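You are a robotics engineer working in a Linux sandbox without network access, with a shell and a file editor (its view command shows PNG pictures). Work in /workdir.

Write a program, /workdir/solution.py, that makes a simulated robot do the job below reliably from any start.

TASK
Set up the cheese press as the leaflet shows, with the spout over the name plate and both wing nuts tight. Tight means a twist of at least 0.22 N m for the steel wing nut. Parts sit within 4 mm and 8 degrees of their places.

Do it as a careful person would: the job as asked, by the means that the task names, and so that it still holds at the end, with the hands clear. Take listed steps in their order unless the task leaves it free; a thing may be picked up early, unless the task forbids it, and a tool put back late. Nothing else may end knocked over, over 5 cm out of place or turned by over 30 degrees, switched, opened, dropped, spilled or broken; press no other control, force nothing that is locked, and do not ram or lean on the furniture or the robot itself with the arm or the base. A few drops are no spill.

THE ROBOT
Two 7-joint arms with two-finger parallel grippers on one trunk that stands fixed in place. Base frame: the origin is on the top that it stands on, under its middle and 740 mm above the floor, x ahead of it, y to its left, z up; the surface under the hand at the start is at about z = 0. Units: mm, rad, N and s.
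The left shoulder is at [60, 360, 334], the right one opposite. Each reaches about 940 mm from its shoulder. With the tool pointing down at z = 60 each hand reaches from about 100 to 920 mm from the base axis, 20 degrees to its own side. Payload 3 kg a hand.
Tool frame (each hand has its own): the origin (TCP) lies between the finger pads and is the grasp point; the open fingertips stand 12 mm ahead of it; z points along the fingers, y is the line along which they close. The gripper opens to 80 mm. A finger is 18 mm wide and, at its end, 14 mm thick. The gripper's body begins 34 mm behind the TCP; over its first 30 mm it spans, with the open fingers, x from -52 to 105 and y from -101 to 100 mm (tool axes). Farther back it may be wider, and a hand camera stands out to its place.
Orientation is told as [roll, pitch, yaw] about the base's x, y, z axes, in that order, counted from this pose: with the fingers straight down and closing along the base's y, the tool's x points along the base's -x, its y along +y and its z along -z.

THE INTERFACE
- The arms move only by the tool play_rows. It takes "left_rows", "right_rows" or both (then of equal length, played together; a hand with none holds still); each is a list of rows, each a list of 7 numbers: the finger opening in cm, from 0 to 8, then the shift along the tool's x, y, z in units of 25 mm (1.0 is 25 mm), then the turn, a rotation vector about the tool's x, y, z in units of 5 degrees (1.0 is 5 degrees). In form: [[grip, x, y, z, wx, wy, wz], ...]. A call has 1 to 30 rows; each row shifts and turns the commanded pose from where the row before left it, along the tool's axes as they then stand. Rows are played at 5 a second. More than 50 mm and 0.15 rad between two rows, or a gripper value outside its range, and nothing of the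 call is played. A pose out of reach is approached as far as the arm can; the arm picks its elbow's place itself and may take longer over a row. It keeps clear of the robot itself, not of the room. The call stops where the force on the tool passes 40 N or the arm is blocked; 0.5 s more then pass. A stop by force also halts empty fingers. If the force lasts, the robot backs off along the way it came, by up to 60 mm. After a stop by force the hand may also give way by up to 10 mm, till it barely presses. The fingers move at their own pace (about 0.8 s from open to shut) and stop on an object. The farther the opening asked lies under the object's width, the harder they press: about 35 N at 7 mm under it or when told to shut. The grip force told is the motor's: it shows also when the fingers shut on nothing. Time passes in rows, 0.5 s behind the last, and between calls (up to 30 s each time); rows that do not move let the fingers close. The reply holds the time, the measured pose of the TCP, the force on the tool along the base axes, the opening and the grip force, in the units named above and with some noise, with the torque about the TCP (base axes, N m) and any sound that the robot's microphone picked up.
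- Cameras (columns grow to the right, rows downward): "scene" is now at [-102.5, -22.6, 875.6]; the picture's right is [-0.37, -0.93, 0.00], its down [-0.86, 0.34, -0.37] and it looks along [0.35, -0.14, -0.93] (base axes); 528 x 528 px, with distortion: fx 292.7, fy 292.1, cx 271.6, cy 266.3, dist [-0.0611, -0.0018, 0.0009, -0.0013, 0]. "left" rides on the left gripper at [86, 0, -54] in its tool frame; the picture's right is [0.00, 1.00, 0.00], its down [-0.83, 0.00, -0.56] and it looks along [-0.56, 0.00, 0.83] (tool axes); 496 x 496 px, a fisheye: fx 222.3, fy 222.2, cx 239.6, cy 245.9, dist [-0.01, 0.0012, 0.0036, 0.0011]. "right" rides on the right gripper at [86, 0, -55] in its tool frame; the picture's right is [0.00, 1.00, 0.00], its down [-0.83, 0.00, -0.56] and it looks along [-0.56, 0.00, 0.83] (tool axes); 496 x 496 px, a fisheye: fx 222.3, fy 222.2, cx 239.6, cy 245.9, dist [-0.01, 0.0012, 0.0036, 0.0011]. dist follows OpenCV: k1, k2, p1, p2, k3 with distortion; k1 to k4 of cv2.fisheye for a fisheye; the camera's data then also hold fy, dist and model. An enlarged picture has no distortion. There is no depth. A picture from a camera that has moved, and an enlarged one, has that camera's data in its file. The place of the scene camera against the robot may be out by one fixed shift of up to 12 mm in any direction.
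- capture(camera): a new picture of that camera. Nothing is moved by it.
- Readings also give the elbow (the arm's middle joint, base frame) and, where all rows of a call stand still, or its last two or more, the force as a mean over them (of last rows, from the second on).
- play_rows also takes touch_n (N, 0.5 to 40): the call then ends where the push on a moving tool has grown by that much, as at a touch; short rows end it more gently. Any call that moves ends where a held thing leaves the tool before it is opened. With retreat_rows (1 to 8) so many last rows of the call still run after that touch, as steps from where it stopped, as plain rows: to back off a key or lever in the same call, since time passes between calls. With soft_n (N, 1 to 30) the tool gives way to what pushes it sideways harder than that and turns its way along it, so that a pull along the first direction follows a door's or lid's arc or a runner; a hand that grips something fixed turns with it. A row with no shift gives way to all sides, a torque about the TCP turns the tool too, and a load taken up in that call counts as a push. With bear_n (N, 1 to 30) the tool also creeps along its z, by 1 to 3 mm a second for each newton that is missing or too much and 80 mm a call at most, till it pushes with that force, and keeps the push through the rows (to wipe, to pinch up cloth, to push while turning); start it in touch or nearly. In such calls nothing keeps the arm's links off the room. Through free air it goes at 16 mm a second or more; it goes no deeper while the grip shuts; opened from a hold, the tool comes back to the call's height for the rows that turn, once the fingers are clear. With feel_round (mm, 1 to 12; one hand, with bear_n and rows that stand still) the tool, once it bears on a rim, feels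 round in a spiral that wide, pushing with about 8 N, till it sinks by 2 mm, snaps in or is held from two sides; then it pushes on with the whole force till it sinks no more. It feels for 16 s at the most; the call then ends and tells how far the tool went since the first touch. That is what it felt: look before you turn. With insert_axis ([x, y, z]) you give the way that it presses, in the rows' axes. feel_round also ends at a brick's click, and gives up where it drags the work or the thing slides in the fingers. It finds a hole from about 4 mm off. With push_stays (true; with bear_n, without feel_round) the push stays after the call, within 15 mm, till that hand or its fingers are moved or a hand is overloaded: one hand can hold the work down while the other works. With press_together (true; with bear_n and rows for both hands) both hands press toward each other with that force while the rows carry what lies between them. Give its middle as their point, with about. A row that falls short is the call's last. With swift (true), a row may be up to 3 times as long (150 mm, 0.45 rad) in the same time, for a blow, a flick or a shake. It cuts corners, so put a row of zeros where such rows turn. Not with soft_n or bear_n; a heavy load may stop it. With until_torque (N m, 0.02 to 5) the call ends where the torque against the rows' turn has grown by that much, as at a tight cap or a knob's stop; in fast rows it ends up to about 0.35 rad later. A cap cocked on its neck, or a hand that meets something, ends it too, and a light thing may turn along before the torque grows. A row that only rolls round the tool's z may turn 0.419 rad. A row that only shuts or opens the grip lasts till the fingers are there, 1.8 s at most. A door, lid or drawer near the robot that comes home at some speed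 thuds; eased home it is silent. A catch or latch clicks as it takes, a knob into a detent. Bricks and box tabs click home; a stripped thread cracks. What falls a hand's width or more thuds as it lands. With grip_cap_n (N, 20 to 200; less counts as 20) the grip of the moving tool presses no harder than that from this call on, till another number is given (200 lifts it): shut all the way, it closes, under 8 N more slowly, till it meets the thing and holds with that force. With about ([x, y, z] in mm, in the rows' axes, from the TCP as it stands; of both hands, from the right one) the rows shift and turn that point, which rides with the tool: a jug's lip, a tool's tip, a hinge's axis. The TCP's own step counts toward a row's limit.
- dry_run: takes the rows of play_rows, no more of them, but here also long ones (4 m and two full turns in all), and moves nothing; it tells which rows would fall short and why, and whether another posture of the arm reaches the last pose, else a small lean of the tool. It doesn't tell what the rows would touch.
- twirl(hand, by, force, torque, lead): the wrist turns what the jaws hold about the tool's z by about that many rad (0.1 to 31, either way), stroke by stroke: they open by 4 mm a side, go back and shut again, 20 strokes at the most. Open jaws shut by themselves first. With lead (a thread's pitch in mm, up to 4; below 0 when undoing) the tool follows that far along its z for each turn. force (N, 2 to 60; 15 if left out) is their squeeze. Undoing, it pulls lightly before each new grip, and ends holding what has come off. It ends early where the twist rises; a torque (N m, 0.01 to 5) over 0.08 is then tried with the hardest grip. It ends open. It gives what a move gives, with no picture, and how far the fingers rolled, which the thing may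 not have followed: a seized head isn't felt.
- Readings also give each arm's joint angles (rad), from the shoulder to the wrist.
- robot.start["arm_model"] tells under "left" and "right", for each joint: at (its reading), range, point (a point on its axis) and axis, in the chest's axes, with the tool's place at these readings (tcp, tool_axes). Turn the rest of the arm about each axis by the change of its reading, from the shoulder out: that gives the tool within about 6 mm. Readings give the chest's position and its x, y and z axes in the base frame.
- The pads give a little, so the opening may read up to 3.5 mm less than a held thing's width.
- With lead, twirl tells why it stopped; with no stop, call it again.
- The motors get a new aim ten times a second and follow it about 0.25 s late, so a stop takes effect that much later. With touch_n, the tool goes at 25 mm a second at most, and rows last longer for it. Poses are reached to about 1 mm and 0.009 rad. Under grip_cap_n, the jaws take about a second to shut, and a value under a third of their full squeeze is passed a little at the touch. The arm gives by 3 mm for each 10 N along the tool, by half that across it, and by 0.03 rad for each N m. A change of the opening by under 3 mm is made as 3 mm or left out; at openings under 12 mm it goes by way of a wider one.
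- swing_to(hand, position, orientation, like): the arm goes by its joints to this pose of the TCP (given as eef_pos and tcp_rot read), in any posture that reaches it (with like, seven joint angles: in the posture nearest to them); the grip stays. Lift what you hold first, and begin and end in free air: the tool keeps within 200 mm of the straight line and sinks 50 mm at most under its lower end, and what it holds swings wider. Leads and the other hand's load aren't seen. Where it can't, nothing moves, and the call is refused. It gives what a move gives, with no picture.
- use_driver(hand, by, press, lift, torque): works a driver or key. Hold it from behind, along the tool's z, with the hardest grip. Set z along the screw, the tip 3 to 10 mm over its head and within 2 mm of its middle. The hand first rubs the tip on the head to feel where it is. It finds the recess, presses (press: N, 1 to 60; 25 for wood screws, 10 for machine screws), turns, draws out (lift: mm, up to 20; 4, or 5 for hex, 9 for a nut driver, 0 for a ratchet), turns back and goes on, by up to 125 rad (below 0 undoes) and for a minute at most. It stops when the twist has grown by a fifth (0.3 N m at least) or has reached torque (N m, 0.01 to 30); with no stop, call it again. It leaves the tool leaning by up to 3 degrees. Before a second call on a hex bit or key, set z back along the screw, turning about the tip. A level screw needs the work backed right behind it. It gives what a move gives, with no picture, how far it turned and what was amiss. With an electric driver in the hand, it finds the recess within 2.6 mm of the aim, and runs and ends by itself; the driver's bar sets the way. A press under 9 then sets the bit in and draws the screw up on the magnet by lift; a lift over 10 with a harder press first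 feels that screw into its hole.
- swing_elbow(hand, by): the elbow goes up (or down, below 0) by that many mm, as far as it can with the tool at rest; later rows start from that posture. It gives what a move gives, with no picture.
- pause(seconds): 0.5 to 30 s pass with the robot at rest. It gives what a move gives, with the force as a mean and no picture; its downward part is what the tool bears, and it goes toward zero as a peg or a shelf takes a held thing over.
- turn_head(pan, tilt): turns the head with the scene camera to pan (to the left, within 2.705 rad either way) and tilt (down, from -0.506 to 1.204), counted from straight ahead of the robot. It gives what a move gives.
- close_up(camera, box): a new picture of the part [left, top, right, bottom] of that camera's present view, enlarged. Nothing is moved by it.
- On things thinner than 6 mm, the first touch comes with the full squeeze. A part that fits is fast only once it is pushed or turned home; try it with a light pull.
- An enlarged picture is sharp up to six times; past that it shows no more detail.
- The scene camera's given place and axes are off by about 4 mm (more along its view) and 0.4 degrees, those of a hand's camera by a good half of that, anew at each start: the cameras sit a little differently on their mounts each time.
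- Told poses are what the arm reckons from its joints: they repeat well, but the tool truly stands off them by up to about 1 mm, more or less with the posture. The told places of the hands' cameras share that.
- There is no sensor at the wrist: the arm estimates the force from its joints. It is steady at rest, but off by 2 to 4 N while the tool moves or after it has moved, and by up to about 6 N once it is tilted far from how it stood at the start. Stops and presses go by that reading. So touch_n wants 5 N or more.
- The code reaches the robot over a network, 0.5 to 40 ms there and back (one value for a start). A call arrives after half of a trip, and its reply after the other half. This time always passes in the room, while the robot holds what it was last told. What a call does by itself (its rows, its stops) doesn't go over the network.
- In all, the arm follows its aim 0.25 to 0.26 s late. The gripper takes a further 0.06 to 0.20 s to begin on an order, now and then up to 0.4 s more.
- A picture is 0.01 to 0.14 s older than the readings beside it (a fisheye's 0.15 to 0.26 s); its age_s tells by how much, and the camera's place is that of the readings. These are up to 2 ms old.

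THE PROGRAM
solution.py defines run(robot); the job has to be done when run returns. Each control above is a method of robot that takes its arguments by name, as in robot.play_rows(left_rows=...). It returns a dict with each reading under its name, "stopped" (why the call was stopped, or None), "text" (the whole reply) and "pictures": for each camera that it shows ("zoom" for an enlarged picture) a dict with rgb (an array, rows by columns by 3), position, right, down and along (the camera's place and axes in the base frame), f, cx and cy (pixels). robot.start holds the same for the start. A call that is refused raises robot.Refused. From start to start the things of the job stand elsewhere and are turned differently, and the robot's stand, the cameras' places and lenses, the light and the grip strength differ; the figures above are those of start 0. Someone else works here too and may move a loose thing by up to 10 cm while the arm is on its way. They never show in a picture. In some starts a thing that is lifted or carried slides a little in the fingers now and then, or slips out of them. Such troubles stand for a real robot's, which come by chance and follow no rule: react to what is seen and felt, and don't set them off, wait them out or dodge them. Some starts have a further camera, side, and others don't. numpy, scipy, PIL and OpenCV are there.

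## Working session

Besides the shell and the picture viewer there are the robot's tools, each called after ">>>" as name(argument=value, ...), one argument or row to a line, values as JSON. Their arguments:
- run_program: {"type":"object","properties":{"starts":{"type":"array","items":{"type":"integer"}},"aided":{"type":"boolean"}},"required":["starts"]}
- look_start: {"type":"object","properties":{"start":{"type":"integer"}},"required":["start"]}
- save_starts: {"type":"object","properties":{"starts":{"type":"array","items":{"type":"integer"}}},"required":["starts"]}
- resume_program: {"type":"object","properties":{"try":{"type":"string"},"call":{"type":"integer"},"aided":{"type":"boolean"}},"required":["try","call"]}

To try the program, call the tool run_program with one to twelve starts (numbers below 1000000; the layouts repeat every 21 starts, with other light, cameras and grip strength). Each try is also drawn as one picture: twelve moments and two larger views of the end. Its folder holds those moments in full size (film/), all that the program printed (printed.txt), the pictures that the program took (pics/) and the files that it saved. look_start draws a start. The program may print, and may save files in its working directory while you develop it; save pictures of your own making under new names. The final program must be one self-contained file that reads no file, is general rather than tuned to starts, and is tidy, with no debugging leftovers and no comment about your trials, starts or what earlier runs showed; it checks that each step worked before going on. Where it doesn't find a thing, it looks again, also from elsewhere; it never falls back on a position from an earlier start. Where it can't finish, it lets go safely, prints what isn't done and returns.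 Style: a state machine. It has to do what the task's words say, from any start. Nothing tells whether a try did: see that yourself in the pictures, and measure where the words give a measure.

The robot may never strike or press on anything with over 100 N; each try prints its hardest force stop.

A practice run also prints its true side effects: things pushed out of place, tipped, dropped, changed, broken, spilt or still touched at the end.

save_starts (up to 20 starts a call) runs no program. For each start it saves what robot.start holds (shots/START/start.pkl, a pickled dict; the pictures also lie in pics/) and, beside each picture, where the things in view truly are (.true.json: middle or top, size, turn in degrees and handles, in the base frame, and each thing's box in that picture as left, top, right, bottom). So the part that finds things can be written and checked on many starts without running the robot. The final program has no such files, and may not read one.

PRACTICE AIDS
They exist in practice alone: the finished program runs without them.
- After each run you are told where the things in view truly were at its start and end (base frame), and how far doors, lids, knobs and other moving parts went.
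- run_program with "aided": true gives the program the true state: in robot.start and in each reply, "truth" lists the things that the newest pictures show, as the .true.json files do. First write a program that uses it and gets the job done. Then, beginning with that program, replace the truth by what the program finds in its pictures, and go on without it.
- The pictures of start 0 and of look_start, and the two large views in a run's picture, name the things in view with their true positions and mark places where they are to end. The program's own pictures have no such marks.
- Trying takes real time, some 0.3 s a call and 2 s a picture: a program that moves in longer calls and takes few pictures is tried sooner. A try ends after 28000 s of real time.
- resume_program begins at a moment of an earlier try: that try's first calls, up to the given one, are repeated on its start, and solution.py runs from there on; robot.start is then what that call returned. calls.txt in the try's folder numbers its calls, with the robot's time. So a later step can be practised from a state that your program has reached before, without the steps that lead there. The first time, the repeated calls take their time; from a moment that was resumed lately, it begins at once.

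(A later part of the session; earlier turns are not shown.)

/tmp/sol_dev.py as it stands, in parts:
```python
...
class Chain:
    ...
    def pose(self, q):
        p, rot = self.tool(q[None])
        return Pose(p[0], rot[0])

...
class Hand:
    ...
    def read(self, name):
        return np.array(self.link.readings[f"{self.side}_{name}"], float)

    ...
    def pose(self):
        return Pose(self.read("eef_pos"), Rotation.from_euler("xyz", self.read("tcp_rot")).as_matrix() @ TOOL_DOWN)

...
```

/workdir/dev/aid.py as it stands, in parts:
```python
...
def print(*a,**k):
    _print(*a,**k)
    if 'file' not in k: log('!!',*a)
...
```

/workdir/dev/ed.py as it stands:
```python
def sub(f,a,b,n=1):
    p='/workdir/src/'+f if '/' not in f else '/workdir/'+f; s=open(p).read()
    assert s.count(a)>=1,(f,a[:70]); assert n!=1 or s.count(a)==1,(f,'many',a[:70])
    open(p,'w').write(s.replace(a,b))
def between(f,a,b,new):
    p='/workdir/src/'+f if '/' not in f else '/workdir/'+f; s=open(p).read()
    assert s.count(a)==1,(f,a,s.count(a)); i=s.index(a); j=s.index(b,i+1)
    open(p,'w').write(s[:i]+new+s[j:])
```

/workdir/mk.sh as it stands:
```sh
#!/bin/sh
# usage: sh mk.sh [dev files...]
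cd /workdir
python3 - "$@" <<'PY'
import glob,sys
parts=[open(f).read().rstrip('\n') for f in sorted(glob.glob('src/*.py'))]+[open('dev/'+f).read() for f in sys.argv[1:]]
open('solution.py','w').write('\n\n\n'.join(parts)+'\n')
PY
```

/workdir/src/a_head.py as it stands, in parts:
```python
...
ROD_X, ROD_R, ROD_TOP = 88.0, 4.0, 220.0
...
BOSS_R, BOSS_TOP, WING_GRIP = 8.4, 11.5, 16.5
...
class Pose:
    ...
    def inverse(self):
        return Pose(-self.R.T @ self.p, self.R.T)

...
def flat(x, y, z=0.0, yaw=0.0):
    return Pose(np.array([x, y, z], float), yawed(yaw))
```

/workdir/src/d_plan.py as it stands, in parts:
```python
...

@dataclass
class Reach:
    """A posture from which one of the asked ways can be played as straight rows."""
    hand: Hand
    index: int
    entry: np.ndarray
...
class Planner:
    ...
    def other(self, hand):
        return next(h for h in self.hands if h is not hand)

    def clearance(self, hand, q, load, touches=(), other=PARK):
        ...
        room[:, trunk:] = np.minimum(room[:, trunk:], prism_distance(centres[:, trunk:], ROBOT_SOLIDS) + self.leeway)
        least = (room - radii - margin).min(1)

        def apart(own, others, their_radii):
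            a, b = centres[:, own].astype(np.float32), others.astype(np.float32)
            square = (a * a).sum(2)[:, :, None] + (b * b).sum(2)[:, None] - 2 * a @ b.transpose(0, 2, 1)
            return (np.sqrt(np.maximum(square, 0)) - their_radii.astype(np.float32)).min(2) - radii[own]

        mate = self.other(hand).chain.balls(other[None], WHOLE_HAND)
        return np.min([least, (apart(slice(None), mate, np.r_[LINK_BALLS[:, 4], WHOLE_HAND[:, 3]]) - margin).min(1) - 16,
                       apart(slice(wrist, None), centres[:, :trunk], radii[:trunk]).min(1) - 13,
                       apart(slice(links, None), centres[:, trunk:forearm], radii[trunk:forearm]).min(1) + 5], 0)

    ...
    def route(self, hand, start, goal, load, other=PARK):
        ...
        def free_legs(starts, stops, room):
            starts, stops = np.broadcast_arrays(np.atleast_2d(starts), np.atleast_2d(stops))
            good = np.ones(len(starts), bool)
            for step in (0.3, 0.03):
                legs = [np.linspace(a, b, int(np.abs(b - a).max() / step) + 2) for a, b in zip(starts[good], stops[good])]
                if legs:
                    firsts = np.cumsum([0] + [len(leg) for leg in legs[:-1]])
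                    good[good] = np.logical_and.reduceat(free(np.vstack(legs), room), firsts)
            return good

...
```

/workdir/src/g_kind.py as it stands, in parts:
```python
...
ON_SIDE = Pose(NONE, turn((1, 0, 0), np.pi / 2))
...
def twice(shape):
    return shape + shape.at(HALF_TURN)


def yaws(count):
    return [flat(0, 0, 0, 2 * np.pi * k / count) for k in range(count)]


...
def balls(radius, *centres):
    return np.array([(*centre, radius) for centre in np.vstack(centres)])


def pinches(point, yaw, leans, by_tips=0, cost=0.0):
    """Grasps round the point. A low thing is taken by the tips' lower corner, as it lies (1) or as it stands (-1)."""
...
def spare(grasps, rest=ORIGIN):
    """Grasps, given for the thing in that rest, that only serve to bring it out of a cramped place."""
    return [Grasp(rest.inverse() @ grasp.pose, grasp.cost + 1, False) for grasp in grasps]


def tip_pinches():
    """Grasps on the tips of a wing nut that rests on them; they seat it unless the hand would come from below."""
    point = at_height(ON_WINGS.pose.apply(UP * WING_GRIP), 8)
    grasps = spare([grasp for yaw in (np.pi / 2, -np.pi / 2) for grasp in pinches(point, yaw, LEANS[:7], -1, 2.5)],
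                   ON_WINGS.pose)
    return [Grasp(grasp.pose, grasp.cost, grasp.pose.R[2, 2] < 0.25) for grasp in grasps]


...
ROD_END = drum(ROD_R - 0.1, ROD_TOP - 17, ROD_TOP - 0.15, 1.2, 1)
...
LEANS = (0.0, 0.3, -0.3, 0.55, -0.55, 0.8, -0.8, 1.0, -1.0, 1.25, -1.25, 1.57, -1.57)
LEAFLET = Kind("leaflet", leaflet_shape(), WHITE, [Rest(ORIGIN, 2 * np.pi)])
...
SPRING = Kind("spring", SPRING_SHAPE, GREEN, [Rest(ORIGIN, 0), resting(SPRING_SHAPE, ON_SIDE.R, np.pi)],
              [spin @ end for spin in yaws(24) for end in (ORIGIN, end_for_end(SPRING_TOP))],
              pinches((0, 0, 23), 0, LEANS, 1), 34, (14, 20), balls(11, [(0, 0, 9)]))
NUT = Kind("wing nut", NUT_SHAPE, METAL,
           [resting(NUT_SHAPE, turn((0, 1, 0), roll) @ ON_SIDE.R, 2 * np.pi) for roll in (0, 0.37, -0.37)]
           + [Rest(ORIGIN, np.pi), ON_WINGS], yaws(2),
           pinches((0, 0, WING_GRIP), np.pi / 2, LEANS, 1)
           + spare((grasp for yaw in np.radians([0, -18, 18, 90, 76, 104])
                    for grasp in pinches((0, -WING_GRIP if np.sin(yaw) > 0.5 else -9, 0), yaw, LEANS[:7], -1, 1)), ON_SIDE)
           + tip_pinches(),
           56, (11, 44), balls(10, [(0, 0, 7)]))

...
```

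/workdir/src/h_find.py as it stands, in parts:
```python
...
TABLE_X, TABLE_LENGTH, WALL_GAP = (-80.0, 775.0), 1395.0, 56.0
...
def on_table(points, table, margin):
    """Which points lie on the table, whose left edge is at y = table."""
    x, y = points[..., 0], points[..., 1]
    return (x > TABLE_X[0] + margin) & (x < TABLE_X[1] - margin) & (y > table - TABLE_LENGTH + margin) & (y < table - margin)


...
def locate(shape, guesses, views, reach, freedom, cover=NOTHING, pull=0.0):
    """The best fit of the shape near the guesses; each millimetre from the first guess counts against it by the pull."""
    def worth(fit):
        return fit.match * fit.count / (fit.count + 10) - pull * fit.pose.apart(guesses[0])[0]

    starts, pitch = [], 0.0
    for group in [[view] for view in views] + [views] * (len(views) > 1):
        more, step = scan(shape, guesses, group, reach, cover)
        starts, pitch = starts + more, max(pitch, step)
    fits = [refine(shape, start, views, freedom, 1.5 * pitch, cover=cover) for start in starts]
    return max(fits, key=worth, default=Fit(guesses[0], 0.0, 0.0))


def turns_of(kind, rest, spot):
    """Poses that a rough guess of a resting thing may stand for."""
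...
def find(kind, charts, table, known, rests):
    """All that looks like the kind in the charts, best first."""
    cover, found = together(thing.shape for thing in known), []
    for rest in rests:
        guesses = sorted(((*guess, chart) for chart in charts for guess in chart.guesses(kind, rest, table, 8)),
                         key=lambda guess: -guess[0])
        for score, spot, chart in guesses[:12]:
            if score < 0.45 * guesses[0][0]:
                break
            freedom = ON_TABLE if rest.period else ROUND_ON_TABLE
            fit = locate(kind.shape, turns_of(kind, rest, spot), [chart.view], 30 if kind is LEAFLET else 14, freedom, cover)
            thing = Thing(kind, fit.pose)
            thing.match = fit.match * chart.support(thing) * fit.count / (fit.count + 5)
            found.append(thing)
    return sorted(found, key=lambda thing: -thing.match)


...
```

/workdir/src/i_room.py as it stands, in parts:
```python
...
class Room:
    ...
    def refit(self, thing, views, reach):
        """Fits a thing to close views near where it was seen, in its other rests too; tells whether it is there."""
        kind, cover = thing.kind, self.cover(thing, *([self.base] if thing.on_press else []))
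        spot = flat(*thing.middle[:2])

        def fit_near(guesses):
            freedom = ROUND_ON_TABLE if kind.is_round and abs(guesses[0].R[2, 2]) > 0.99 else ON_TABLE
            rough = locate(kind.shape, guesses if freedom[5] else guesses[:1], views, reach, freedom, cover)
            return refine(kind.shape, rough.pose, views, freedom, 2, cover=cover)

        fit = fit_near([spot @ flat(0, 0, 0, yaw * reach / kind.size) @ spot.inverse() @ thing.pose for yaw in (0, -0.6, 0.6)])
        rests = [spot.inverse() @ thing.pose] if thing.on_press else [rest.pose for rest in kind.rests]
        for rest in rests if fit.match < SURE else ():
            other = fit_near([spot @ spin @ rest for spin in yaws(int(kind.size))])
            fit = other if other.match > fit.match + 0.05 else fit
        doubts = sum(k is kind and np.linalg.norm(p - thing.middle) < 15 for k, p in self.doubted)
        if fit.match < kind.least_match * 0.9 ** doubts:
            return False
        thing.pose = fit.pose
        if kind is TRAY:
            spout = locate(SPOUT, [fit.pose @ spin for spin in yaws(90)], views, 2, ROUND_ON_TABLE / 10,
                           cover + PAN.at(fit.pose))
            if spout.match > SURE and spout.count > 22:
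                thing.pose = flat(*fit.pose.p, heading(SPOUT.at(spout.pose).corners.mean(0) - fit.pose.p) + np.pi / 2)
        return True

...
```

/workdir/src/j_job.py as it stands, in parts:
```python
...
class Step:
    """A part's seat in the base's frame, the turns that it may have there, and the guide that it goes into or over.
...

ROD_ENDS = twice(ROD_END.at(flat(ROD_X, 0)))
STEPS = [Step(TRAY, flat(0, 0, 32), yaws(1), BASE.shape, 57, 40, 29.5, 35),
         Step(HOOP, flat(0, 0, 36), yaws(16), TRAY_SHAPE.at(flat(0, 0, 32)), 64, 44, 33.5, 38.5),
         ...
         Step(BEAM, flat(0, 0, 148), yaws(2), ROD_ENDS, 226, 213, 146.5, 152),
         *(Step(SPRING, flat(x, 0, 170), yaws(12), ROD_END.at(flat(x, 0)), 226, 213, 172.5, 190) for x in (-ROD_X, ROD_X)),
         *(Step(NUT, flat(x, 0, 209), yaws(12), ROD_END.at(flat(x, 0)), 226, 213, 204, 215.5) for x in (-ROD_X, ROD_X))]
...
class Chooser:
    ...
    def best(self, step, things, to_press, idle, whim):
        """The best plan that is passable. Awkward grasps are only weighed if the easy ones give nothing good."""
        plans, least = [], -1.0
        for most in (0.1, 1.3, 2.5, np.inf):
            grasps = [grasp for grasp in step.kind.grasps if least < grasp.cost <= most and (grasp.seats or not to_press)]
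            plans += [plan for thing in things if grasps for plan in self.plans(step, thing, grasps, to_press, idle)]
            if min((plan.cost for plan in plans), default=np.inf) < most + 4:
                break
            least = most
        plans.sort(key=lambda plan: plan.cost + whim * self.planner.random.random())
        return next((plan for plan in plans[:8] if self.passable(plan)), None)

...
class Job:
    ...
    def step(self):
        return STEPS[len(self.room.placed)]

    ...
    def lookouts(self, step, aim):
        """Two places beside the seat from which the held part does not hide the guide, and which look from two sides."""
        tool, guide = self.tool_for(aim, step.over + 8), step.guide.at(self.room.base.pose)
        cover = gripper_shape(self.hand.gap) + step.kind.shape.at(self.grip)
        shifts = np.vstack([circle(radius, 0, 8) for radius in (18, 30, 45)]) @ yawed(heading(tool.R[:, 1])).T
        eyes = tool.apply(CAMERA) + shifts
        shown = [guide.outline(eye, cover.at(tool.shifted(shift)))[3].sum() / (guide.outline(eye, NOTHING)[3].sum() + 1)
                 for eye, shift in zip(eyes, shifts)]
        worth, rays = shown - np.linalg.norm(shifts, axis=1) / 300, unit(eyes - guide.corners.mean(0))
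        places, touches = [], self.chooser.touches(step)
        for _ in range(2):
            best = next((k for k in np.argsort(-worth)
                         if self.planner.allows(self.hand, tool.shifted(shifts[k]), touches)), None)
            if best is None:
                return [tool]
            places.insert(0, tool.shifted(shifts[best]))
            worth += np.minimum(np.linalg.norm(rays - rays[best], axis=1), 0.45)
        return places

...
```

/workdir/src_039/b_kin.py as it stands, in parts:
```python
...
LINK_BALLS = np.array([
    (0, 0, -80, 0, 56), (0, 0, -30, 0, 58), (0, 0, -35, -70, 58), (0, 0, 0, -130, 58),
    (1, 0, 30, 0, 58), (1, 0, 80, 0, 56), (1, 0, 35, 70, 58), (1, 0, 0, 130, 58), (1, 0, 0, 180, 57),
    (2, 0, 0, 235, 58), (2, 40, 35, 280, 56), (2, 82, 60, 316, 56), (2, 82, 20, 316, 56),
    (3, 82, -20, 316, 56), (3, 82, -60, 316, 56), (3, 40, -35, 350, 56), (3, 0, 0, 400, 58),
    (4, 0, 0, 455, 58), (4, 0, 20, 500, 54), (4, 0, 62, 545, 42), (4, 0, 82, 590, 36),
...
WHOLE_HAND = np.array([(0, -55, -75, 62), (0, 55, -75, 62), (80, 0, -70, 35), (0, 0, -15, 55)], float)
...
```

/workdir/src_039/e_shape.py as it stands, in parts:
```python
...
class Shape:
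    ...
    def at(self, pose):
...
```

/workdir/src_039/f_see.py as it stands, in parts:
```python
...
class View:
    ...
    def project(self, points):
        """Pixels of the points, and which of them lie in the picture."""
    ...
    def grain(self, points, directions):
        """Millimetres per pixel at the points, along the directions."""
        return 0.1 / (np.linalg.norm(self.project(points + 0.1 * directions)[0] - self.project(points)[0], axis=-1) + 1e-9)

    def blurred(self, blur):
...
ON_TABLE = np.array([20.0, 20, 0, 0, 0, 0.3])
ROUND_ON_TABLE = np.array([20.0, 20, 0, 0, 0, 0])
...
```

```bash
cd /workdir && cat > /tmp/e2.py <<'EOF'
exec(open('/workdir/dev/ed.py').read())
between('d_plan.py','        mate = self.other(hand).chain.balls(other[None], WHOLE_HAND)','                       apart(slice(wrist, None)','''        mate = self.other(hand).chain.balls(other[None], WHOLE_HAND)
        to_mate = apart(slice(None), mate, np.r_[LINK_BALLS[:, 4], WHOLE_HAND[:, 3]]) - margin
        return np.min([least, to_mate.min(1) - 16,
''')
sub('d_plan.py',"""                legs = [np.linspace(a, b, int(np.abs(b - a).max() / step) + 2) for a, b in zip(starts[good], stops[good])]
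""","""                legs = [np.linspace(a, b, int(np.abs(b - a).max() / step) + 2)
                        for a, b in zip(starts[good], stops[good])]
""")
sub('f_see.py',"""        return 0.1 / (np.linalg.norm(self.project(points + 0.1 * directions)[0] - self.project(points)[0], axis=-1) + 1e-9)
""","""        moved = self.project(points + 0.1 * directions)[0] - self.project(points)[0]
        return 0.1 / (np.linalg.norm(moved, axis=-1) + 1e-9)
""")
sub('g_kind.py',"""           pinches((0, 0, WING_GRIP), np.pi / 2, LEANS, 1)
           + spare((grasp for yaw in np.radians([0, -18, 18, 90, 76, 104])
                    for grasp in pinches((0, -WING_GRIP if np.sin(yaw) > 0.5 else -9, 0), yaw, LEANS[:7], -1, 1)), ON_SIDE)
           + tip_pinches(),
""","""           pinches((0, 0, WING_GRIP), np.pi / 2, LEANS, 1) + spare(lying_pinches(), ON_SIDE) + tip_pinches(),
""")
sub('g_kind.py',"""def tip_pinches():
""",'''def lying_pinches():
    """Grasps from above on a lying wing nut: along its boss, or across its wings."""
    return [grasp for y, yaws_ in ((-9, (0, -18, 18)), (-WING_GRIP, (90, 76, 104))) for yaw in np.radians(yaws_)
            for grasp in pinches((0, y, 0), yaw, LEANS[:7], -1, 1)]


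def tip_pinches():
'''.replace('yaws_','degrees'))
sub('h_find.py',"""    x, y = points[..., 0], points[..., 1]
    return (x > TABLE_X[0] + margin) & (x < TABLE_X[1] - margin) & (y > table - TABLE_LENGTH + margin) & (y < table - margin)
""","""    x, inward = points[..., 0], table - points[..., 1]
    return (x > TABLE_X[0] + margin) & (x < TABLE_X[1] - margin) & (inward > margin) & (inward < TABLE_LENGTH - margin)
""")
sub('h_find.py','''"""The best fit of the shape near the guesses; each millimetre from the first guess counts against it by the pull."""''','''"""The best fit of the shape near the guesses; each millimetre from the first one costs it the pull."""''')
sub('h_find.py',"""            freedom = ON_TABLE if rest.period else ROUND_ON_TABLE
            fit = locate(kind.shape, turns_of(kind, rest, spot), [chart.view], 30 if kind is LEAFLET else 14, freedom, cover)
""","""            reach, freedom = 30 if kind is LEAFLET else 14, ON_TABLE if rest.period else ROUND_ON_TABLE
            fit = locate(kind.shape, turns_of(kind, rest, spot), [chart.view], reach, freedom, cover)
""")
sub('i_room.py',"""        fit = fit_near([spot @ flat(0, 0, 0, yaw * reach / kind.size) @ spot.inverse() @ thing.pose for yaw in (0, -0.6, 0.6)])
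        rests = [spot.inverse() @ thing.pose] if thing.on_press else [rest.pose for rest in kind.rests]
""","""        own = spot.inverse() @ thing.pose
        fit = fit_near([spot @ flat(0, 0, 0, yaw * reach / kind.size) @ own for yaw in (0, -0.6, 0.6)])
        rests = [own] if thing.on_press else [rest.pose for rest in kind.rests]
""")
between('j_job.py',"         *(Step(SPRING, flat(x, 0, 170)","\n\n\n@dataclass\nclass Plan","""         *(Step(SPRING, flat(x, 0, 170), yaws(12), ROD_END.at(flat(x, 0)), 226, 213, 172.5, 190) for x in ROD_XS),
         *(Step(NUT, flat(x, 0, 209), yaws(12), ROD_END.at(flat(x, 0)), 226, 213, 204, 215.5) for x in ROD_XS)]""")
sub('j_job.py',"ROD_ENDS = twice(ROD_END.at(flat(ROD_X, 0)))\n","ROD_XS = (-ROD_X, ROD_X)\nROD_ENDS = twice(ROD_END.at(flat(ROD_X, 0)))\n")
sub('j_job.py',"""            grasps = [grasp for grasp in step.kind.grasps if least < grasp.cost <= most and (grasp.seats or not to_press)]
""","""            grasps = [grasp for grasp in step.kind.grasps
                      if least < grasp.cost <= most and (grasp.seats or not to_press)]
""")
sub('j_job.py','''"""Two places beside the seat from which the held part does not hide the guide, and which look from two sides."""''','''"""Two places beside the seat that show the guide from two sides, past the held part."""''')
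EOF
python3 /tmp/e2.py; awk 'length>120{print FILENAME":"FNR": "$0}' src/*.py; sh mk.sh aid.py; python3 - <<'EOF'
import sys
exec(open('/workdir/dev/off.py').read())
import importlib.util,glob
src='\n\n\n'.join(open(f).read() for f in sorted(glob.glob('/workdir/src_039/*.py')))
ns={'__name__':'__main__'}; exec(src,ns)
a=ns['NUT'].grasps; b=NUT.grasps
print(len(a),len(b),max(np.abs(x.pose.p-y.pose.p).max()+np.abs(x.pose.R-y.pose.R).max()+abs(x.cost-y.cost)+(x.seats!=y.seats) for x,y in zip(a,b)))
EOF
sed -n 1,5p dev/rv.py; time python3 dev/mock.py 0 1 2>&1 | tail -5 | cut -c1-200
```

```text
69 69 0.0
# recorded views of whole runs
import sys,glob,os,pickle; sys.path[:0]=['/workdir','/workdir/dev']; os.chdir('/workdir')
for _f in sorted(glob.glob('/workdir/src/*.py'))+['dev/aid.py']: exec(compile(open(_f).read(),_f,'exec'))
log=lambda *a:None
from data import loadpic,records
039_start114 [311. -94.] r4/1s l1/1s r8/1s r1/1s r5/0s l4/2s l5/1s r6/1s l8/1s F1 F1
039_start119 [311. -94.] r4/1s l1/1s r8/1s r1/1s r5/0s l4/2s l5/1s r6/1s l8/1s F1 F1
039_start122 [311. -94.] r4/1s l1/1s r8/1s r1/1s r5/0s l4/3s l5/1s r6/1s l8/1s F1 F1
030_start39 [ 234. -178.] l2/1s l1/1s r18/2s l2/1s l10/2s r4/4s l5/2s r3/2s r5/1s F6 F1
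038_start84 [311. -94.] r4/1s l1/1s r8/1s r1/1s r5/0s l4/2s l5/2s r6/1s l8/1s F1 F1
real	4m1.765s
user	3m47.278s
sys	0m2.944s
```

```bash
cd /workdir && sh mk.sh && python3 -c "
import ast,sys; s=open('solution.py').read(); ast.parse(s); print(len(s.splitlines()))
import solution" && cp -r src src_041
```

```text
2435
```

>>> run_program(
  starts=[125,126,127,128,134,137,141,144,145,129,131,139],
)

```text
start 125: the program ran to its end; ended at 1025 s after 832 calls; force stops 0; side effects: none; picture: runs/041_start125/film.png
truly, at the start (base frame, mm): press base middle [360.0, 202.0, 110.0], turned -95.0 degrees; drip tray middle [256.0, 475.0, 10.0], turned 35.0 degrees; curd hoop middle [405.0, -44.0, 38.0], turned -94.0 degrees; follower disc middle [207.0, -87.0, 18.0], turned -95.0 degrees; pusher block middle [505.0, 378.0, 26.0], turned 36.0 degrees; press beam middle [304.0, -104.0, 11.0], turned -92.0 degrees; press spring middle [359.0, -145.0, 16.0], turned 147.0 degrees; press spring middle [178.0, 156.0, 16.0], turned 43.0 degrees; steel wing nut middle [116.0, 196.0, 9.0], turned 79.0 degrees; steel wing nut middle [346.0, -310.0, 9.0], turned -89.0 degrees; cheese press leaflet middle [611.0, -7.0, 133.0], turned -93.0 degrees; canning jar middle [690.0, 580.0, 84.0], turned -76.0 degrees; canning jar middle [680.0, 700.0, 63.0], turned -90.0 degrees; canning jar middle [540.0, 780.0, 63.0], turned -104.0 degrees; canning jar middle [620.0, -430.0, 63.0], turned -104.0 degrees
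truly, at the end (base frame, mm): press base middle [360.0, 202.0, 110.0], turned -95.0 degrees; drip tray middle [345.0, 204.0, 41.0], turned -95.0 degrees; curd hoop middle [360.0, 203.0, 73.0], turned -77.0 degrees; follower disc middle [360.0, 202.0, 101.0], turned -130.0 degrees; pusher block middle [360.0, 202.0, 121.0], turned 32.0 degrees; press beam middle [360.0, 203.0, 158.0], turned -96.0 degrees; press spring middle [352.0, 115.0, 185.0], turned 165.0 degrees; press spring middle [368.0, 289.0, 186.0], turned 38.0 degrees; steel wing nut middle [352.0, 114.0, 212.0], turned -51.0 degrees; steel wing nut middle [367.0, 290.0, 213.0], turned -123.0 degrees
approach: no arm can get there
The cheese press is set up, and both wing nuts are tight.

start 126: the program ran to its end; ended at 1160 s after 1014 calls; force stops 0; side effects: none; picture: runs/041_start126/film.png
truly, at the start (base frame, mm): press base middle [311.0, -94.0, 110.0], turned -93.0 degrees; drip tray middle [141.0, 159.0, 10.0], turned -54.0 degrees; curd hoop middle [522.0, -27.0, 38.0], turned 119.0 degrees; follower disc middle [173.0, -608.0, 18.0], turned -178.0 degrees; pusher block middle [327.0, 158.0, 26.0], turned -165.0 degrees; press beam middle [407.0, -448.0, 11.0], turned 57.0 degrees; press spring middle [288.0, -387.0, 16.0], turned 48.0 degrees; press spring middle [215.0, -255.0, 16.0], turned 158.0 degrees; steel wing nut middle [142.0, -194.0, 9.0], turned -22.0 degrees; steel wing nut middle [261.0, -504.0, 9.0], turned 119.0 degrees; cheese press leaflet middle [653.0, -365.0, 133.0], turned -91.0 degrees; canning jar middle [690.0, 280.0, 84.0], turned -76.0 degrees
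truly, at the end (base frame, mm): press base middle [311.0, -94.0, 110.0], turned -93.0 degrees; drip tray middle [297.0, -93.0, 41.0], turned -93.0 degrees; curd hoop middle [311.0, -95.0, 73.0], turned 88.0 degrees; follower disc middle [311.0, -93.0, 101.0], turned 163.0 degrees; pusher block middle [311.0, -94.0, 121.0], turned 176.0 degrees; press beam middle [311.0, -95.0, 158.0], turned 86.0 degrees; press spring middle [317.0, -7.0, 186.0], turned 28.0 degrees; press spring middle [305.0, -183.0, 185.0], turned 168.0 degrees; steel wing nut middle [316.0, -6.0, 213.0], turned -154.0 degrees; steel wing nut middle [305.0, -182.0, 212.0], turned 78.0 degrees
grasp: the fingers do not get round the drip tray
carry: the right arm was hindered: stopped (right hand): the held thing left the tool; the commanded pose is now the measured one
seat: the rod is not where it was seen
The cheese press is set up, and both wing nuts are tight.

start 127: the program ran to its end; ended at 979 s after 796 calls; force stops 0; side effects: none; picture: runs/041_start127/film.png
truly, at the start (base frame, mm): press base middle [245.0, 74.0, 110.0], turned -157.0 degrees; drip tray middle [302.0, 370.0, 10.0], turned 6.0 degrees; curd hoop middle [404.0, -172.0, 38.0], turned -90.0 degrees; follower disc middle [53.0, -178.0, 18.0], turned -121.0 degrees; pusher block middle [469.0, 36.0, 26.0], turned 97.0 degrees; press beam middle [262.0, -191.0, 11.0], turned -99.0 degrees; press spring middle [143.0, -185.0, 16.0], turned -172.0 degrees; press spring middle [145.0, -111.0, 16.0], turned 16.0 degrees; steel wing nut middle [313.0, -381.0, 9.0], turned -15.0 degrees; steel wing nut middle [351.0, -261.0, 9.0], turned 82.0 degrees; canning jar middle [620.0, -530.0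, 63.0], turned -104.0 degrees; cheese press leaflet middle [647.0, -145.0, 133.0], turned -85.0 degrees
truly, at the end (base frame, mm): press base middle [244.0, 73.0, 110.0], turned -157.0 degrees; drip tray middle [239.0, 87.0, 42.0], turned -158.0 degrees; curd hoop middle [244.0, 73.0, 73.0], turned -49.0 degrees; follower disc middle [244.0, 72.0, 101.0], turned 40.0 degrees; pusher block middle [245.0, 72.0, 121.0], turned 104.0 degrees; press beam middle [244.0, 73.0, 158.0], turned -157.0 degrees; press spring middle [163.0, 39.0, 185.0], turned 134.0 degrees; press spring middle [325.0, 107.0, 186.0], turned 26.0 degrees; steel wing nut middle [163.0, 39.0, 212.0], turned -79.0 degrees; steel wing nut middle [325.0, 108.0, 213.0], turned 143.0 degrees
The cheese press is set up, and both wing nuts are tight.

start 128: the program ran to its end; ended at 996 s after 853 calls; force stops 0; side effects: none; picture: runs/041_start128/film.png
truly, at the start (base frame, mm): press base middle [323.0, -91.0, 110.0], turned 180.0 degrees; drip tray middle [237.0, 161.0, 10.0], turned -107.0 degrees; curd hoop middle [415.0, -306.0, 38.0], turned 151.0 degrees; follower disc middle [427.0, -473.0, 18.0], turned -86.0 degrees; pusher block middle [471.0, 132.0, 26.0], turned 176.0 degrees; press beam middle [306.0, -595.0, 11.0], turned 178.0 degrees; press spring middle [14.0, -191.0, 16.0], turned -29.0 degrees; press spring middle [129.0, -505.0, 16.0], turned -149.0 degrees; steel wing nut middle [220.0, -527.0, 9.0], turned -8.0 degrees; steel wing nut middle [305.0, -285.0, 9.0], turned 93.0 degrees; cheese press leaflet middle [625.0, -430.0, 133.0], turned -99.0 degrees; canning jar middle [690.0, 280.0, 84.0], turned -76.0 degrees
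truly, at the end (base frame, mm): press base middle [323.0, -91.0, 110.0], turned 180.0 degrees; drip tray middle [323.0, -77.0, 41.0], turned 179.0 degrees; curd hoop middle [322.0, -91.0, 73.0], turned -154.0 degrees; follower disc middle [322.0, -91.0, 101.0], turned 20.0 degrees; pusher block middle [323.0, -91.0, 121.0], turned 158.0 degrees; press beam middle [323.0, -91.0, 158.0], turned 180.0 degrees; press spring middle [234.0, -90.0, 185.0], turned -27.0 degrees; press spring middle [410.0, -92.0, 186.0], turned -54.0 degrees; steel wing nut middle [235.0, -90.0, 212.0], turned -64.0 degrees; steel wing nut middle [411.0, -91.0, 213.0], turned -109.0 degrees
The cheese press is set up, and both wing nuts are tight.

start 134: the program ran to its end; ended at 839 s after 795 calls; force stops 0; side effects: none; picture: runs/041_start134/film.png
truly, at the start (base frame, mm): press base middle [284.0, -100.0, 110.0], turned 6.0 degrees; drip tray middle [162.0, 152.0, 10.0], turned 90.0 degrees; curd hoop middle [366.0, -308.0, 38.0], turned -92.0 degrees; follower disc middle [159.0, -543.0, 18.0], turned -42.0 degrees; pusher block middle [549.0, -31.0, 26.0], turned 29.0 degrees; press beam middle [349.0, -476.0, 11.0], turned 15.0 degrees; press spring middle [209.0, -266.0, 16.0], turned -60.0 degrees; press spring middle [258.0, -346.0, 16.0], turned -101.0 degrees; steel wing nut middle [155.0, -245.0, 9.0], turned 98.0 degrees; steel wing nut middle [426.0, -592.0, 9.0], turned 131.0 degrees; cheese press leaflet middle [602.0, -322.0, 133.0], turned -82.0 degrees; canning jar middle [690.0, 280.0, 84.0], turned -76.0 degrees
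truly, at the end (base frame, mm): press base middle [284.0, -100.0, 110.0], turned 6.0 degrees; drip tray middle [285.0, -113.0, 42.0], turned 7.0 degrees; curd hoop middle [284.0, -99.0, 74.0], turned -80.0 degrees; follower disc middle [283.0, -100.0, 101.0], turned 99.0 degrees; pusher block middle [283.0, -100.0, 122.0], turned 50.0 degrees; press beam middle [283.0, -100.0, 159.0], turned 6.0 degrees; press spring middle [371.0, -91.0, 186.0], turned -34.0 degrees; press spring middle [196.0, -109.0, 186.0], turned -127.0 degrees; steel wing nut middle [170.0, -247.0, 7.0], turned 74.0 degrees; steel wing nut middle [196.0, -109.0, 221.0], turned 6.0 degrees
grasp: the right arm was hindered: it fell short of its aim
grasp: the right arm was hindered: stopped in row 5 (right hand): the held thing left the tool; the commanded pose is now the measured one
approach: the right arm was hindered: it fell short of its aim
approach: the right arm was hindered: it fell short of its aim
choose: no arm can move the wing nut
choose: no arm can move the wing nut
choose: no arm can move the wing nut
survey: the wing nut is not to be seen
choose: no arm can move the wing nut
survey: the wing nut is not to be seen
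Not done: the wing nut is not in place; the wing nuts are not known to be tight

start 137: the program ran to its end; ended at 1005 s after 825 calls; force stops 0; side effects: none; picture: runs/041_start137/film.png
truly, at the start (base frame, mm): press base middle [198.0, -12.0, 110.0], turned 176.0 degrees; drip tray middle [286.0, 243.0, 10.0], turned -22.0 degrees; curd hoop middle [351.0, -289.0, 38.0], turned 21.0 degrees; follower disc middle [276.0, -513.0, 18.0], turned 5.0 degrees; pusher block middle [540.0, 77.0, 26.0], turned -47.0 degrees; press beam middle [484.0, -162.0, 11.0], turned -90.0 degrees; press spring middle [296.0, -423.0, 16.0], turned -54.0 degrees; press spring middle [411.0, -93.0, 16.0], turned -124.0 degrees; steel wing nut middle [178.0, -283.0, 9.0], turned -90.0 degrees; steel wing nut middle [255.0, -173.0, 9.0], turned -64.0 degrees; cheese press leaflet middle [645.0, -315.0, 133.0], turned -95.0 degrees; canning jar middle [620.0, -630.0, 63.0], turned -104.0 degrees; canning jar middle [690.0, 380.0, 84.0], turned -76.0 degrees
truly, at the end (base frame, mm): press base middle [198.0, -11.0, 110.0], turned 176.0 degrees; drip tray middle [198.0, 2.0, 41.0], turned 176.0 degrees; curd hoop middle [198.0, -13.0, 73.0], turned -141.0 degrees; follower disc middle [198.0, -12.0, 101.0], turned -44.0 degrees; pusher block middle [199.0, -11.0, 121.0], turned -81.0 degrees; press beam middle [199.0, -12.0, 158.0], turned 176.0 degrees; press spring middle [111.0, -5.0, 185.0], turned -163.0 degrees; press spring middle [286.0, -18.0, 185.0], turned -101.0 degrees; steel wing nut middle [110.0, -5.0, 213.0], turned -23.0 degrees; steel wing nut middle [286.0, -18.0, 213.0], turned 26.0 degrees
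approach: the curd hoop is not where it was seen
The cheese press is set up, and both wing nuts are tight.

start 141: the program ran to its end; ended at 921 s after 757 calls; force stops 0; side effects: none; picture: runs/041_start141/film.png
truly, at the start (base frame, mm): press base middle [387.0, 276.0, 110.0], turned 76.0 degrees; drip tray middle [435.0, 552.0, 10.0], turned 17.0 degrees; curd hoop middle [381.0, 63.0, 38.0], turned -77.0 degrees; follower disc middle [434.0, -103.0, 18.0], turned -112.0 degrees; pusher block middle [223.0, 182.0, 26.0], turned 106.0 degrees; press beam middle [247.0, 1.0, 11.0], turned -71.0 degrees; press spring middle [74.0, 204.0, 16.0], turned 110.0 degrees; press spring middle [120.0, -16.0, 16.0], turned 80.0 degrees; steel wing nut middle [84.0, 158.0, 9.0], turned -21.0 degrees; steel wing nut middle [238.0, -244.0, 9.0], turned 94.0 degrees; cheese press leaflet middle [651.0, 2.0, 133.0], turned -93.0 degrees; canning jar middle [690.0, 680.0, 84.0], turned -76.0 degrees
truly, at the end (base frame, mm): press base middle [387.0, 276.0, 110.0], turned 76.0 degrees; drip tray middle [400.0, 272.0, 42.0], turned 75.0 degrees; curd hoop middle [387.0, 276.0, 73.0], turned -26.0 degrees; follower disc middle [388.0, 277.0, 101.0], turned -88.0 degrees; pusher block middle [387.0, 276.0, 121.0], turned -73.0 degrees; press beam middle [387.0, 277.0, 158.0], turned 76.0 degrees; press spring middle [408.0, 361.0, 185.0], turned 82.0 degrees; press spring middle [365.0, 191.0, 186.0], turned 96.0 degrees; steel wing nut middle [408.0, 362.0, 212.0], turned 5.0 degrees; steel wing nut middle [366.0, 191.0, 213.0], turned -154.0 degrees
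The cheese press is set up, and both wing nuts are tight.

start 144: the program ran to its end; ended at 1247 s after 1010 calls; force stops 0; side effects: none; picture: runs/041_start144/film.png
truly, at the start (base frame, mm): press base middle [234.0, -178.0, 110.0], turned 0.0 degrees; drip tray middle [174.0, 36.0, 10.0], turned 157.0 degrees; curd hoop middle [399.0, -363.0, 38.0], turned -120.0 degrees; follower disc middle [85.0, -567.0, 18.0], turned 142.0 degrees; pusher block middle [479.0, -249.0, 26.0], turned 93.0 degrees; press beam middle [288.0, -440.0, 11.0], turned -87.0 degrees; press spring middle [270.0, -682.0, 16.0], turned -43.0 degrees; press spring middle [211.0, -417.0, 16.0], turned -175.0 degrees; steel wing nut middle [433.0, -551.0, 9.0], turned 52.0 degrees; steel wing nut middle [227.0, -585.0, 9.0], turned 105.0 degrees; canning jar middle [690.0, 180.0, 84.0], turned -76.0 degrees; cheese press leaflet middle [661.0, -477.0, 133.0], turned -88.0 degrees
truly, at the end (base frame, mm): press base middle [234.0, -178.0, 110.0], turned 0.0 degrees; drip tray middle [234.0, -193.0, 41.0], turned -1.0 degrees; curd hoop middle [235.0, -179.0, 73.0], turned -130.0 degrees; follower disc middle [235.0, -178.0, 101.0], turned -175.0 degrees; pusher block middle [235.0, -177.0, 121.0], turned 76.0 degrees; press beam middle [235.0, -177.0, 158.0], turned 179.0 degrees; press spring middle [147.0, -177.0, 187.0], turned 80.0 degrees; press spring middle [323.0, -179.0, 184.0], turned 125.0 degrees; steel wing nut middle [146.0, -177.0, 214.0], turned 143.0 degrees; steel wing nut middle [322.0, -179.0, 212.0], turned 26.0 degrees
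grasp: the left arm was hindered: stopped in row 8 (left hand): the held thing left the tool; the commanded pose is now the measured one
grasp: the left arm was hindered: stopped in row 6 (left hand): the held thing left the tool; the commanded pose is now the measured one
grasp: the right arm was hindered: stopped in row 4 (right hand): the held thing left the tool; the commanded pose is now the measured one
carry: the right arm was hindered: stopped (right hand): the held thing left the tool; the commanded pose is now the measured one
The cheese press is set up, and both wing nuts are tight.

start 145: the program ran to its end; ended at 1063 s after 833 calls; force stops 0; side effects: none; picture: runs/041_start145/film.png
truly, at the start (base frame, mm): press base middle [219.0, 22.0, 110.0], turned 17.0 degrees; drip tray middle [432.0, 278.0, 10.0], turned -146.0 degrees; curd hoop middle [385.0, -202.0, 38.0], turned -166.0 degrees; follower disc middle [98.0, -191.0, 18.0], turned -43.0 degrees; pusher block middle [442.0, -1.0, 26.0], turned 99.0 degrees; press beam middle [256.0, -300.0, 11.0], turned -99.0 degrees; press spring middle [328.0, -343.0, 16.0], turned 100.0 degrees; press spring middle [484.0, -297.0, 16.0], turned 86.0 degrees; steel wing nut middle [480.0, -169.0, 9.0], turned 6.0 degrees; steel wing nut middle [334.0, -458.0, 9.0], turned -145.0 degrees; cheese press leaflet middle [621.0, -299.0, 133.0], turned -91.0 degrees; canning jar middle [690.0, 380.0, 84.0], turned -76.0 degrees; canning jar middle [620.0, -630.0, 63.0], turned -104.0 degrees
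truly, at the end (base frame, mm): press base middle [219.0, 22.0, 110.0], turned 17.0 degrees; drip tray middle [223.0, 8.0, 41.0], turned 17.0 degrees; curd hoop middle [220.0, 23.0, 73.0], turned -109.0 degrees; follower disc middle [218.0, 22.0, 101.0], turned -105.0 degrees; pusher block middle [218.0, 23.0, 121.0], turned 35.0 degrees; press beam middle [218.0, 22.0, 158.0], turned -164.0 degrees; press spring middle [303.0, 48.0, 184.0], turned 129.0 degrees; press spring middle [135.0, -2.0, 186.0], turned 160.0 degrees; steel wing nut middle [303.0, 48.0, 212.0], turned 16.0 degrees; steel wing nut middle [135.0, -3.0, 214.0], turned -42.0 degrees
The cheese press is set up, and both wing nuts are tight.

start 129: the program ran to its end; ended at 730 s after 659 calls; force stops 0; side effects: none; picture: runs/041_start129/film.png
truly, at the start (base frame, mm): press base middle [366.0, 195.0, 110.0], turned -93.0 degrees; drip tray middle [345.0, 409.0, 10.0], turned 92.0 degrees; curd hoop middle [397.0, -50.0, 38.0], turned -148.0 degrees; follower disc middle [417.0, -185.0, 18.0], turned 77.0 degrees; pusher block middle [508.0, 292.0, 26.0], turned -180.0 degrees; press beam middle [239.0, -79.0, 11.0], turned 97.0 degrees; press spring middle [135.0, 166.0, 16.0], turned 160.0 degrees; press spring middle [126.0, 103.0, 16.0], turned -148.0 degrees; steel wing nut middle [200.0, -295.0, 9.0], turned -141.0 degrees; steel wing nut middle [214.0, 134.0, 9.0], turned -175.0 degrees; cheese press leaflet middle [634.0, 42.0, 133.0], turned -91.0 degrees; canning jar middle [690.0, 580.0, 84.0], turned -76.0 degrees
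truly, at the end (base frame, mm): press base middle [366.0, 195.0, 110.0], turned -93.0 degrees; drip tray middle [351.0, 195.0, 42.0], turned -94.0 degrees; curd hoop middle [430.0, 4.0, 46.0], turned -43.0 degrees; follower disc middle [417.0, -185.0, 18.0], turned 77.0 degrees; pusher block middle [508.0, 292.0, 26.0], turned -180.0 degrees; press beam middle [231.0, -120.0, 11.0], turned 135.0 degrees; press spring middle [135.0, 166.0, 16.0], turned 160.0 degrees; press spring middle [126.0, 103.0, 16.0], turned -148.0 degrees; steel wing nut middle [200.0, -295.0, 9.0], turned -141.0 degrees; steel wing nut middle [214.0, 134.0, 9.0], turned -175.0 degrees
approach: the drip tray is not where it was seen
carry: the right arm was hindered: stopped (right hand): the held thing left the tool; the commanded pose is now the measured one
grasp: the jaws missed the curd hoop
grasp: the fingers do not get round the curd hoop
choose: no arm can move the curd hoop
grasp: the fingers do not get round the curd hoop
grasp: the fingers do not get round the curd hoop
grasp: the fingers do not get round the curd hoop
grasp: the fingers do not get round the curd hoop
grasp: the fingers do not get round the curd hoop
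grasp: the fingers do not get round the curd hoop
Not done: the curd hoop is not in place; the follower is not in place; the pusher is not in place; the beam is not in place; the spring is not in place; the spring is not in place; the wing nut is not in place; the wing nut is not in place; the wing nuts are not known to be tight

start 131: the program ran to its end; ended at 1002 s after 830 calls; force stops 0; side effects: none; picture: runs/041_start131/film.png
truly, at the start (base frame, mm): press base middle [368.0, 265.0, 110.0], turned -96.0 degrees; drip tray middle [258.0, 559.0, 10.0], turned -54.0 degrees; curd hoop middle [365.0, 10.0, 38.0], turned -85.0 degrees; follower disc middle [422.0, -153.0, 18.0], turned 99.0 degrees; pusher block middle [514.0, 464.0, 26.0], turned 154.0 degrees; press beam middle [135.0, -144.0, 11.0], turned -114.0 degrees; press spring middle [196.0, 99.0, 16.0], turned 63.0 degrees; press spring middle [235.0, 43.0, 16.0], turned -42.0 degrees; steel wing nut middle [283.0, -82.0, 9.0], turned -85.0 degrees; steel wing nut middle [83.0, 153.0, 9.0], turned 136.0 degrees; cheese press leaflet middle [613.0, 91.0, 133.0], turned -82.0 degrees; canning jar middle [690.0, 680.0, 84.0], turned -76.0 degrees; canning jar middle [620.0, -330.0, 63.0], turned -104.0 degrees
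truly, at the end (base frame, mm): press base middle [368.0, 264.0, 110.0], turned -97.0 degrees; drip tray middle [355.0, 267.0, 41.0], turned -97.0 degrees; curd hoop middle [369.0, 265.0, 73.0], turned -65.0 degrees; follower disc middle [368.0, 264.0, 101.0], turned 122.0 degrees; pusher block middle [368.0, 264.0, 121.0], turned 42.0 degrees; press beam middle [368.0, 264.0, 159.0], turned 83.0 degrees; press spring middle [357.0, 176.0, 184.0], turned 38.0 degrees; press spring middle [378.0, 352.0, 187.0], turned -12.0 degrees; steel wing nut middle [378.0, 352.0, 215.0], turned 36.0 degrees; steel wing nut middle [358.0, 177.0, 211.0], turned -77.0 degrees
find_bore: the pusher is not where it was seen
The cheese press is set up, and both wing nuts are tight.

start 139: the program ran to its end; ended at 1393 s after 1200 calls; force stops 0; side effects: none; picture: runs/041_start139/film.png
truly, at the start (base frame, mm): press base middle [286.0, -72.0, 110.0], turned 2.0 degrees; drip tray middle [274.0, 159.0, 10.0], turned -121.0 degrees; curd hoop middle [93.0, -212.0, 38.0], turned -83.0 degrees; follower disc middle [458.0, -345.0, 18.0], turned -96.0 degrees; pusher block middle [543.0, 102.0, 26.0], turned -178.0 degrees; press spring middle [448.0, -112.0, 16.0], turned 137.0 degrees; steel wing nut middle [240.0, -321.0, 9.0], turned -15.0 degrees; steel wing nut middle [340.0, -478.0, 9.0], turned 60.0 degrees; cheese press leaflet middle [633.0, -342.0, 133.0], turned -86.0 degrees; canning jar middle [690.0, 280.0, 84.0], turned -76.0 degrees; canning jar middle [620.0, -730.0, 63.0], turned -104.0 degrees
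truly, at the end (base frame, mm): press base middle [285.0, -73.0, 110.0], turned 2.0 degrees; drip tray middle [286.0, -87.0, 41.0], turned 1.0 degrees; curd hoop middle [286.0, -73.0, 73.0], turned 167.0 degrees; follower disc middle [285.0, -73.0, 101.0], turned -15.0 degrees; pusher block middle [284.0, -73.0, 121.0], turned 155.0 degrees; press beam middle [286.0, -73.0, 158.0], turned -179.0 degrees; press spring middle [374.0, -71.0, 185.0], turned -2.0 degrees; press spring middle [197.0, -75.0, 186.0], turned -132.0 degrees; steel wing nut middle [373.0, -70.0, 212.0], turned -70.0 degrees; steel wing nut middle [197.0, -76.0, 213.0], turned -58.0 degrees
grasp: the right arm was hindered: stopped in row 5 (right hand): the held thing left the tool; the commanded pose is now the measured one
grasp: the left arm was hindered: stopped in row 5 (left hand): the held thing left the tool; the commanded pose is now the measured one
check: the spring is not seen at its place
seat: the rod is not where it was seen
The cheese press is set up, and both wing nuts are tight.
```

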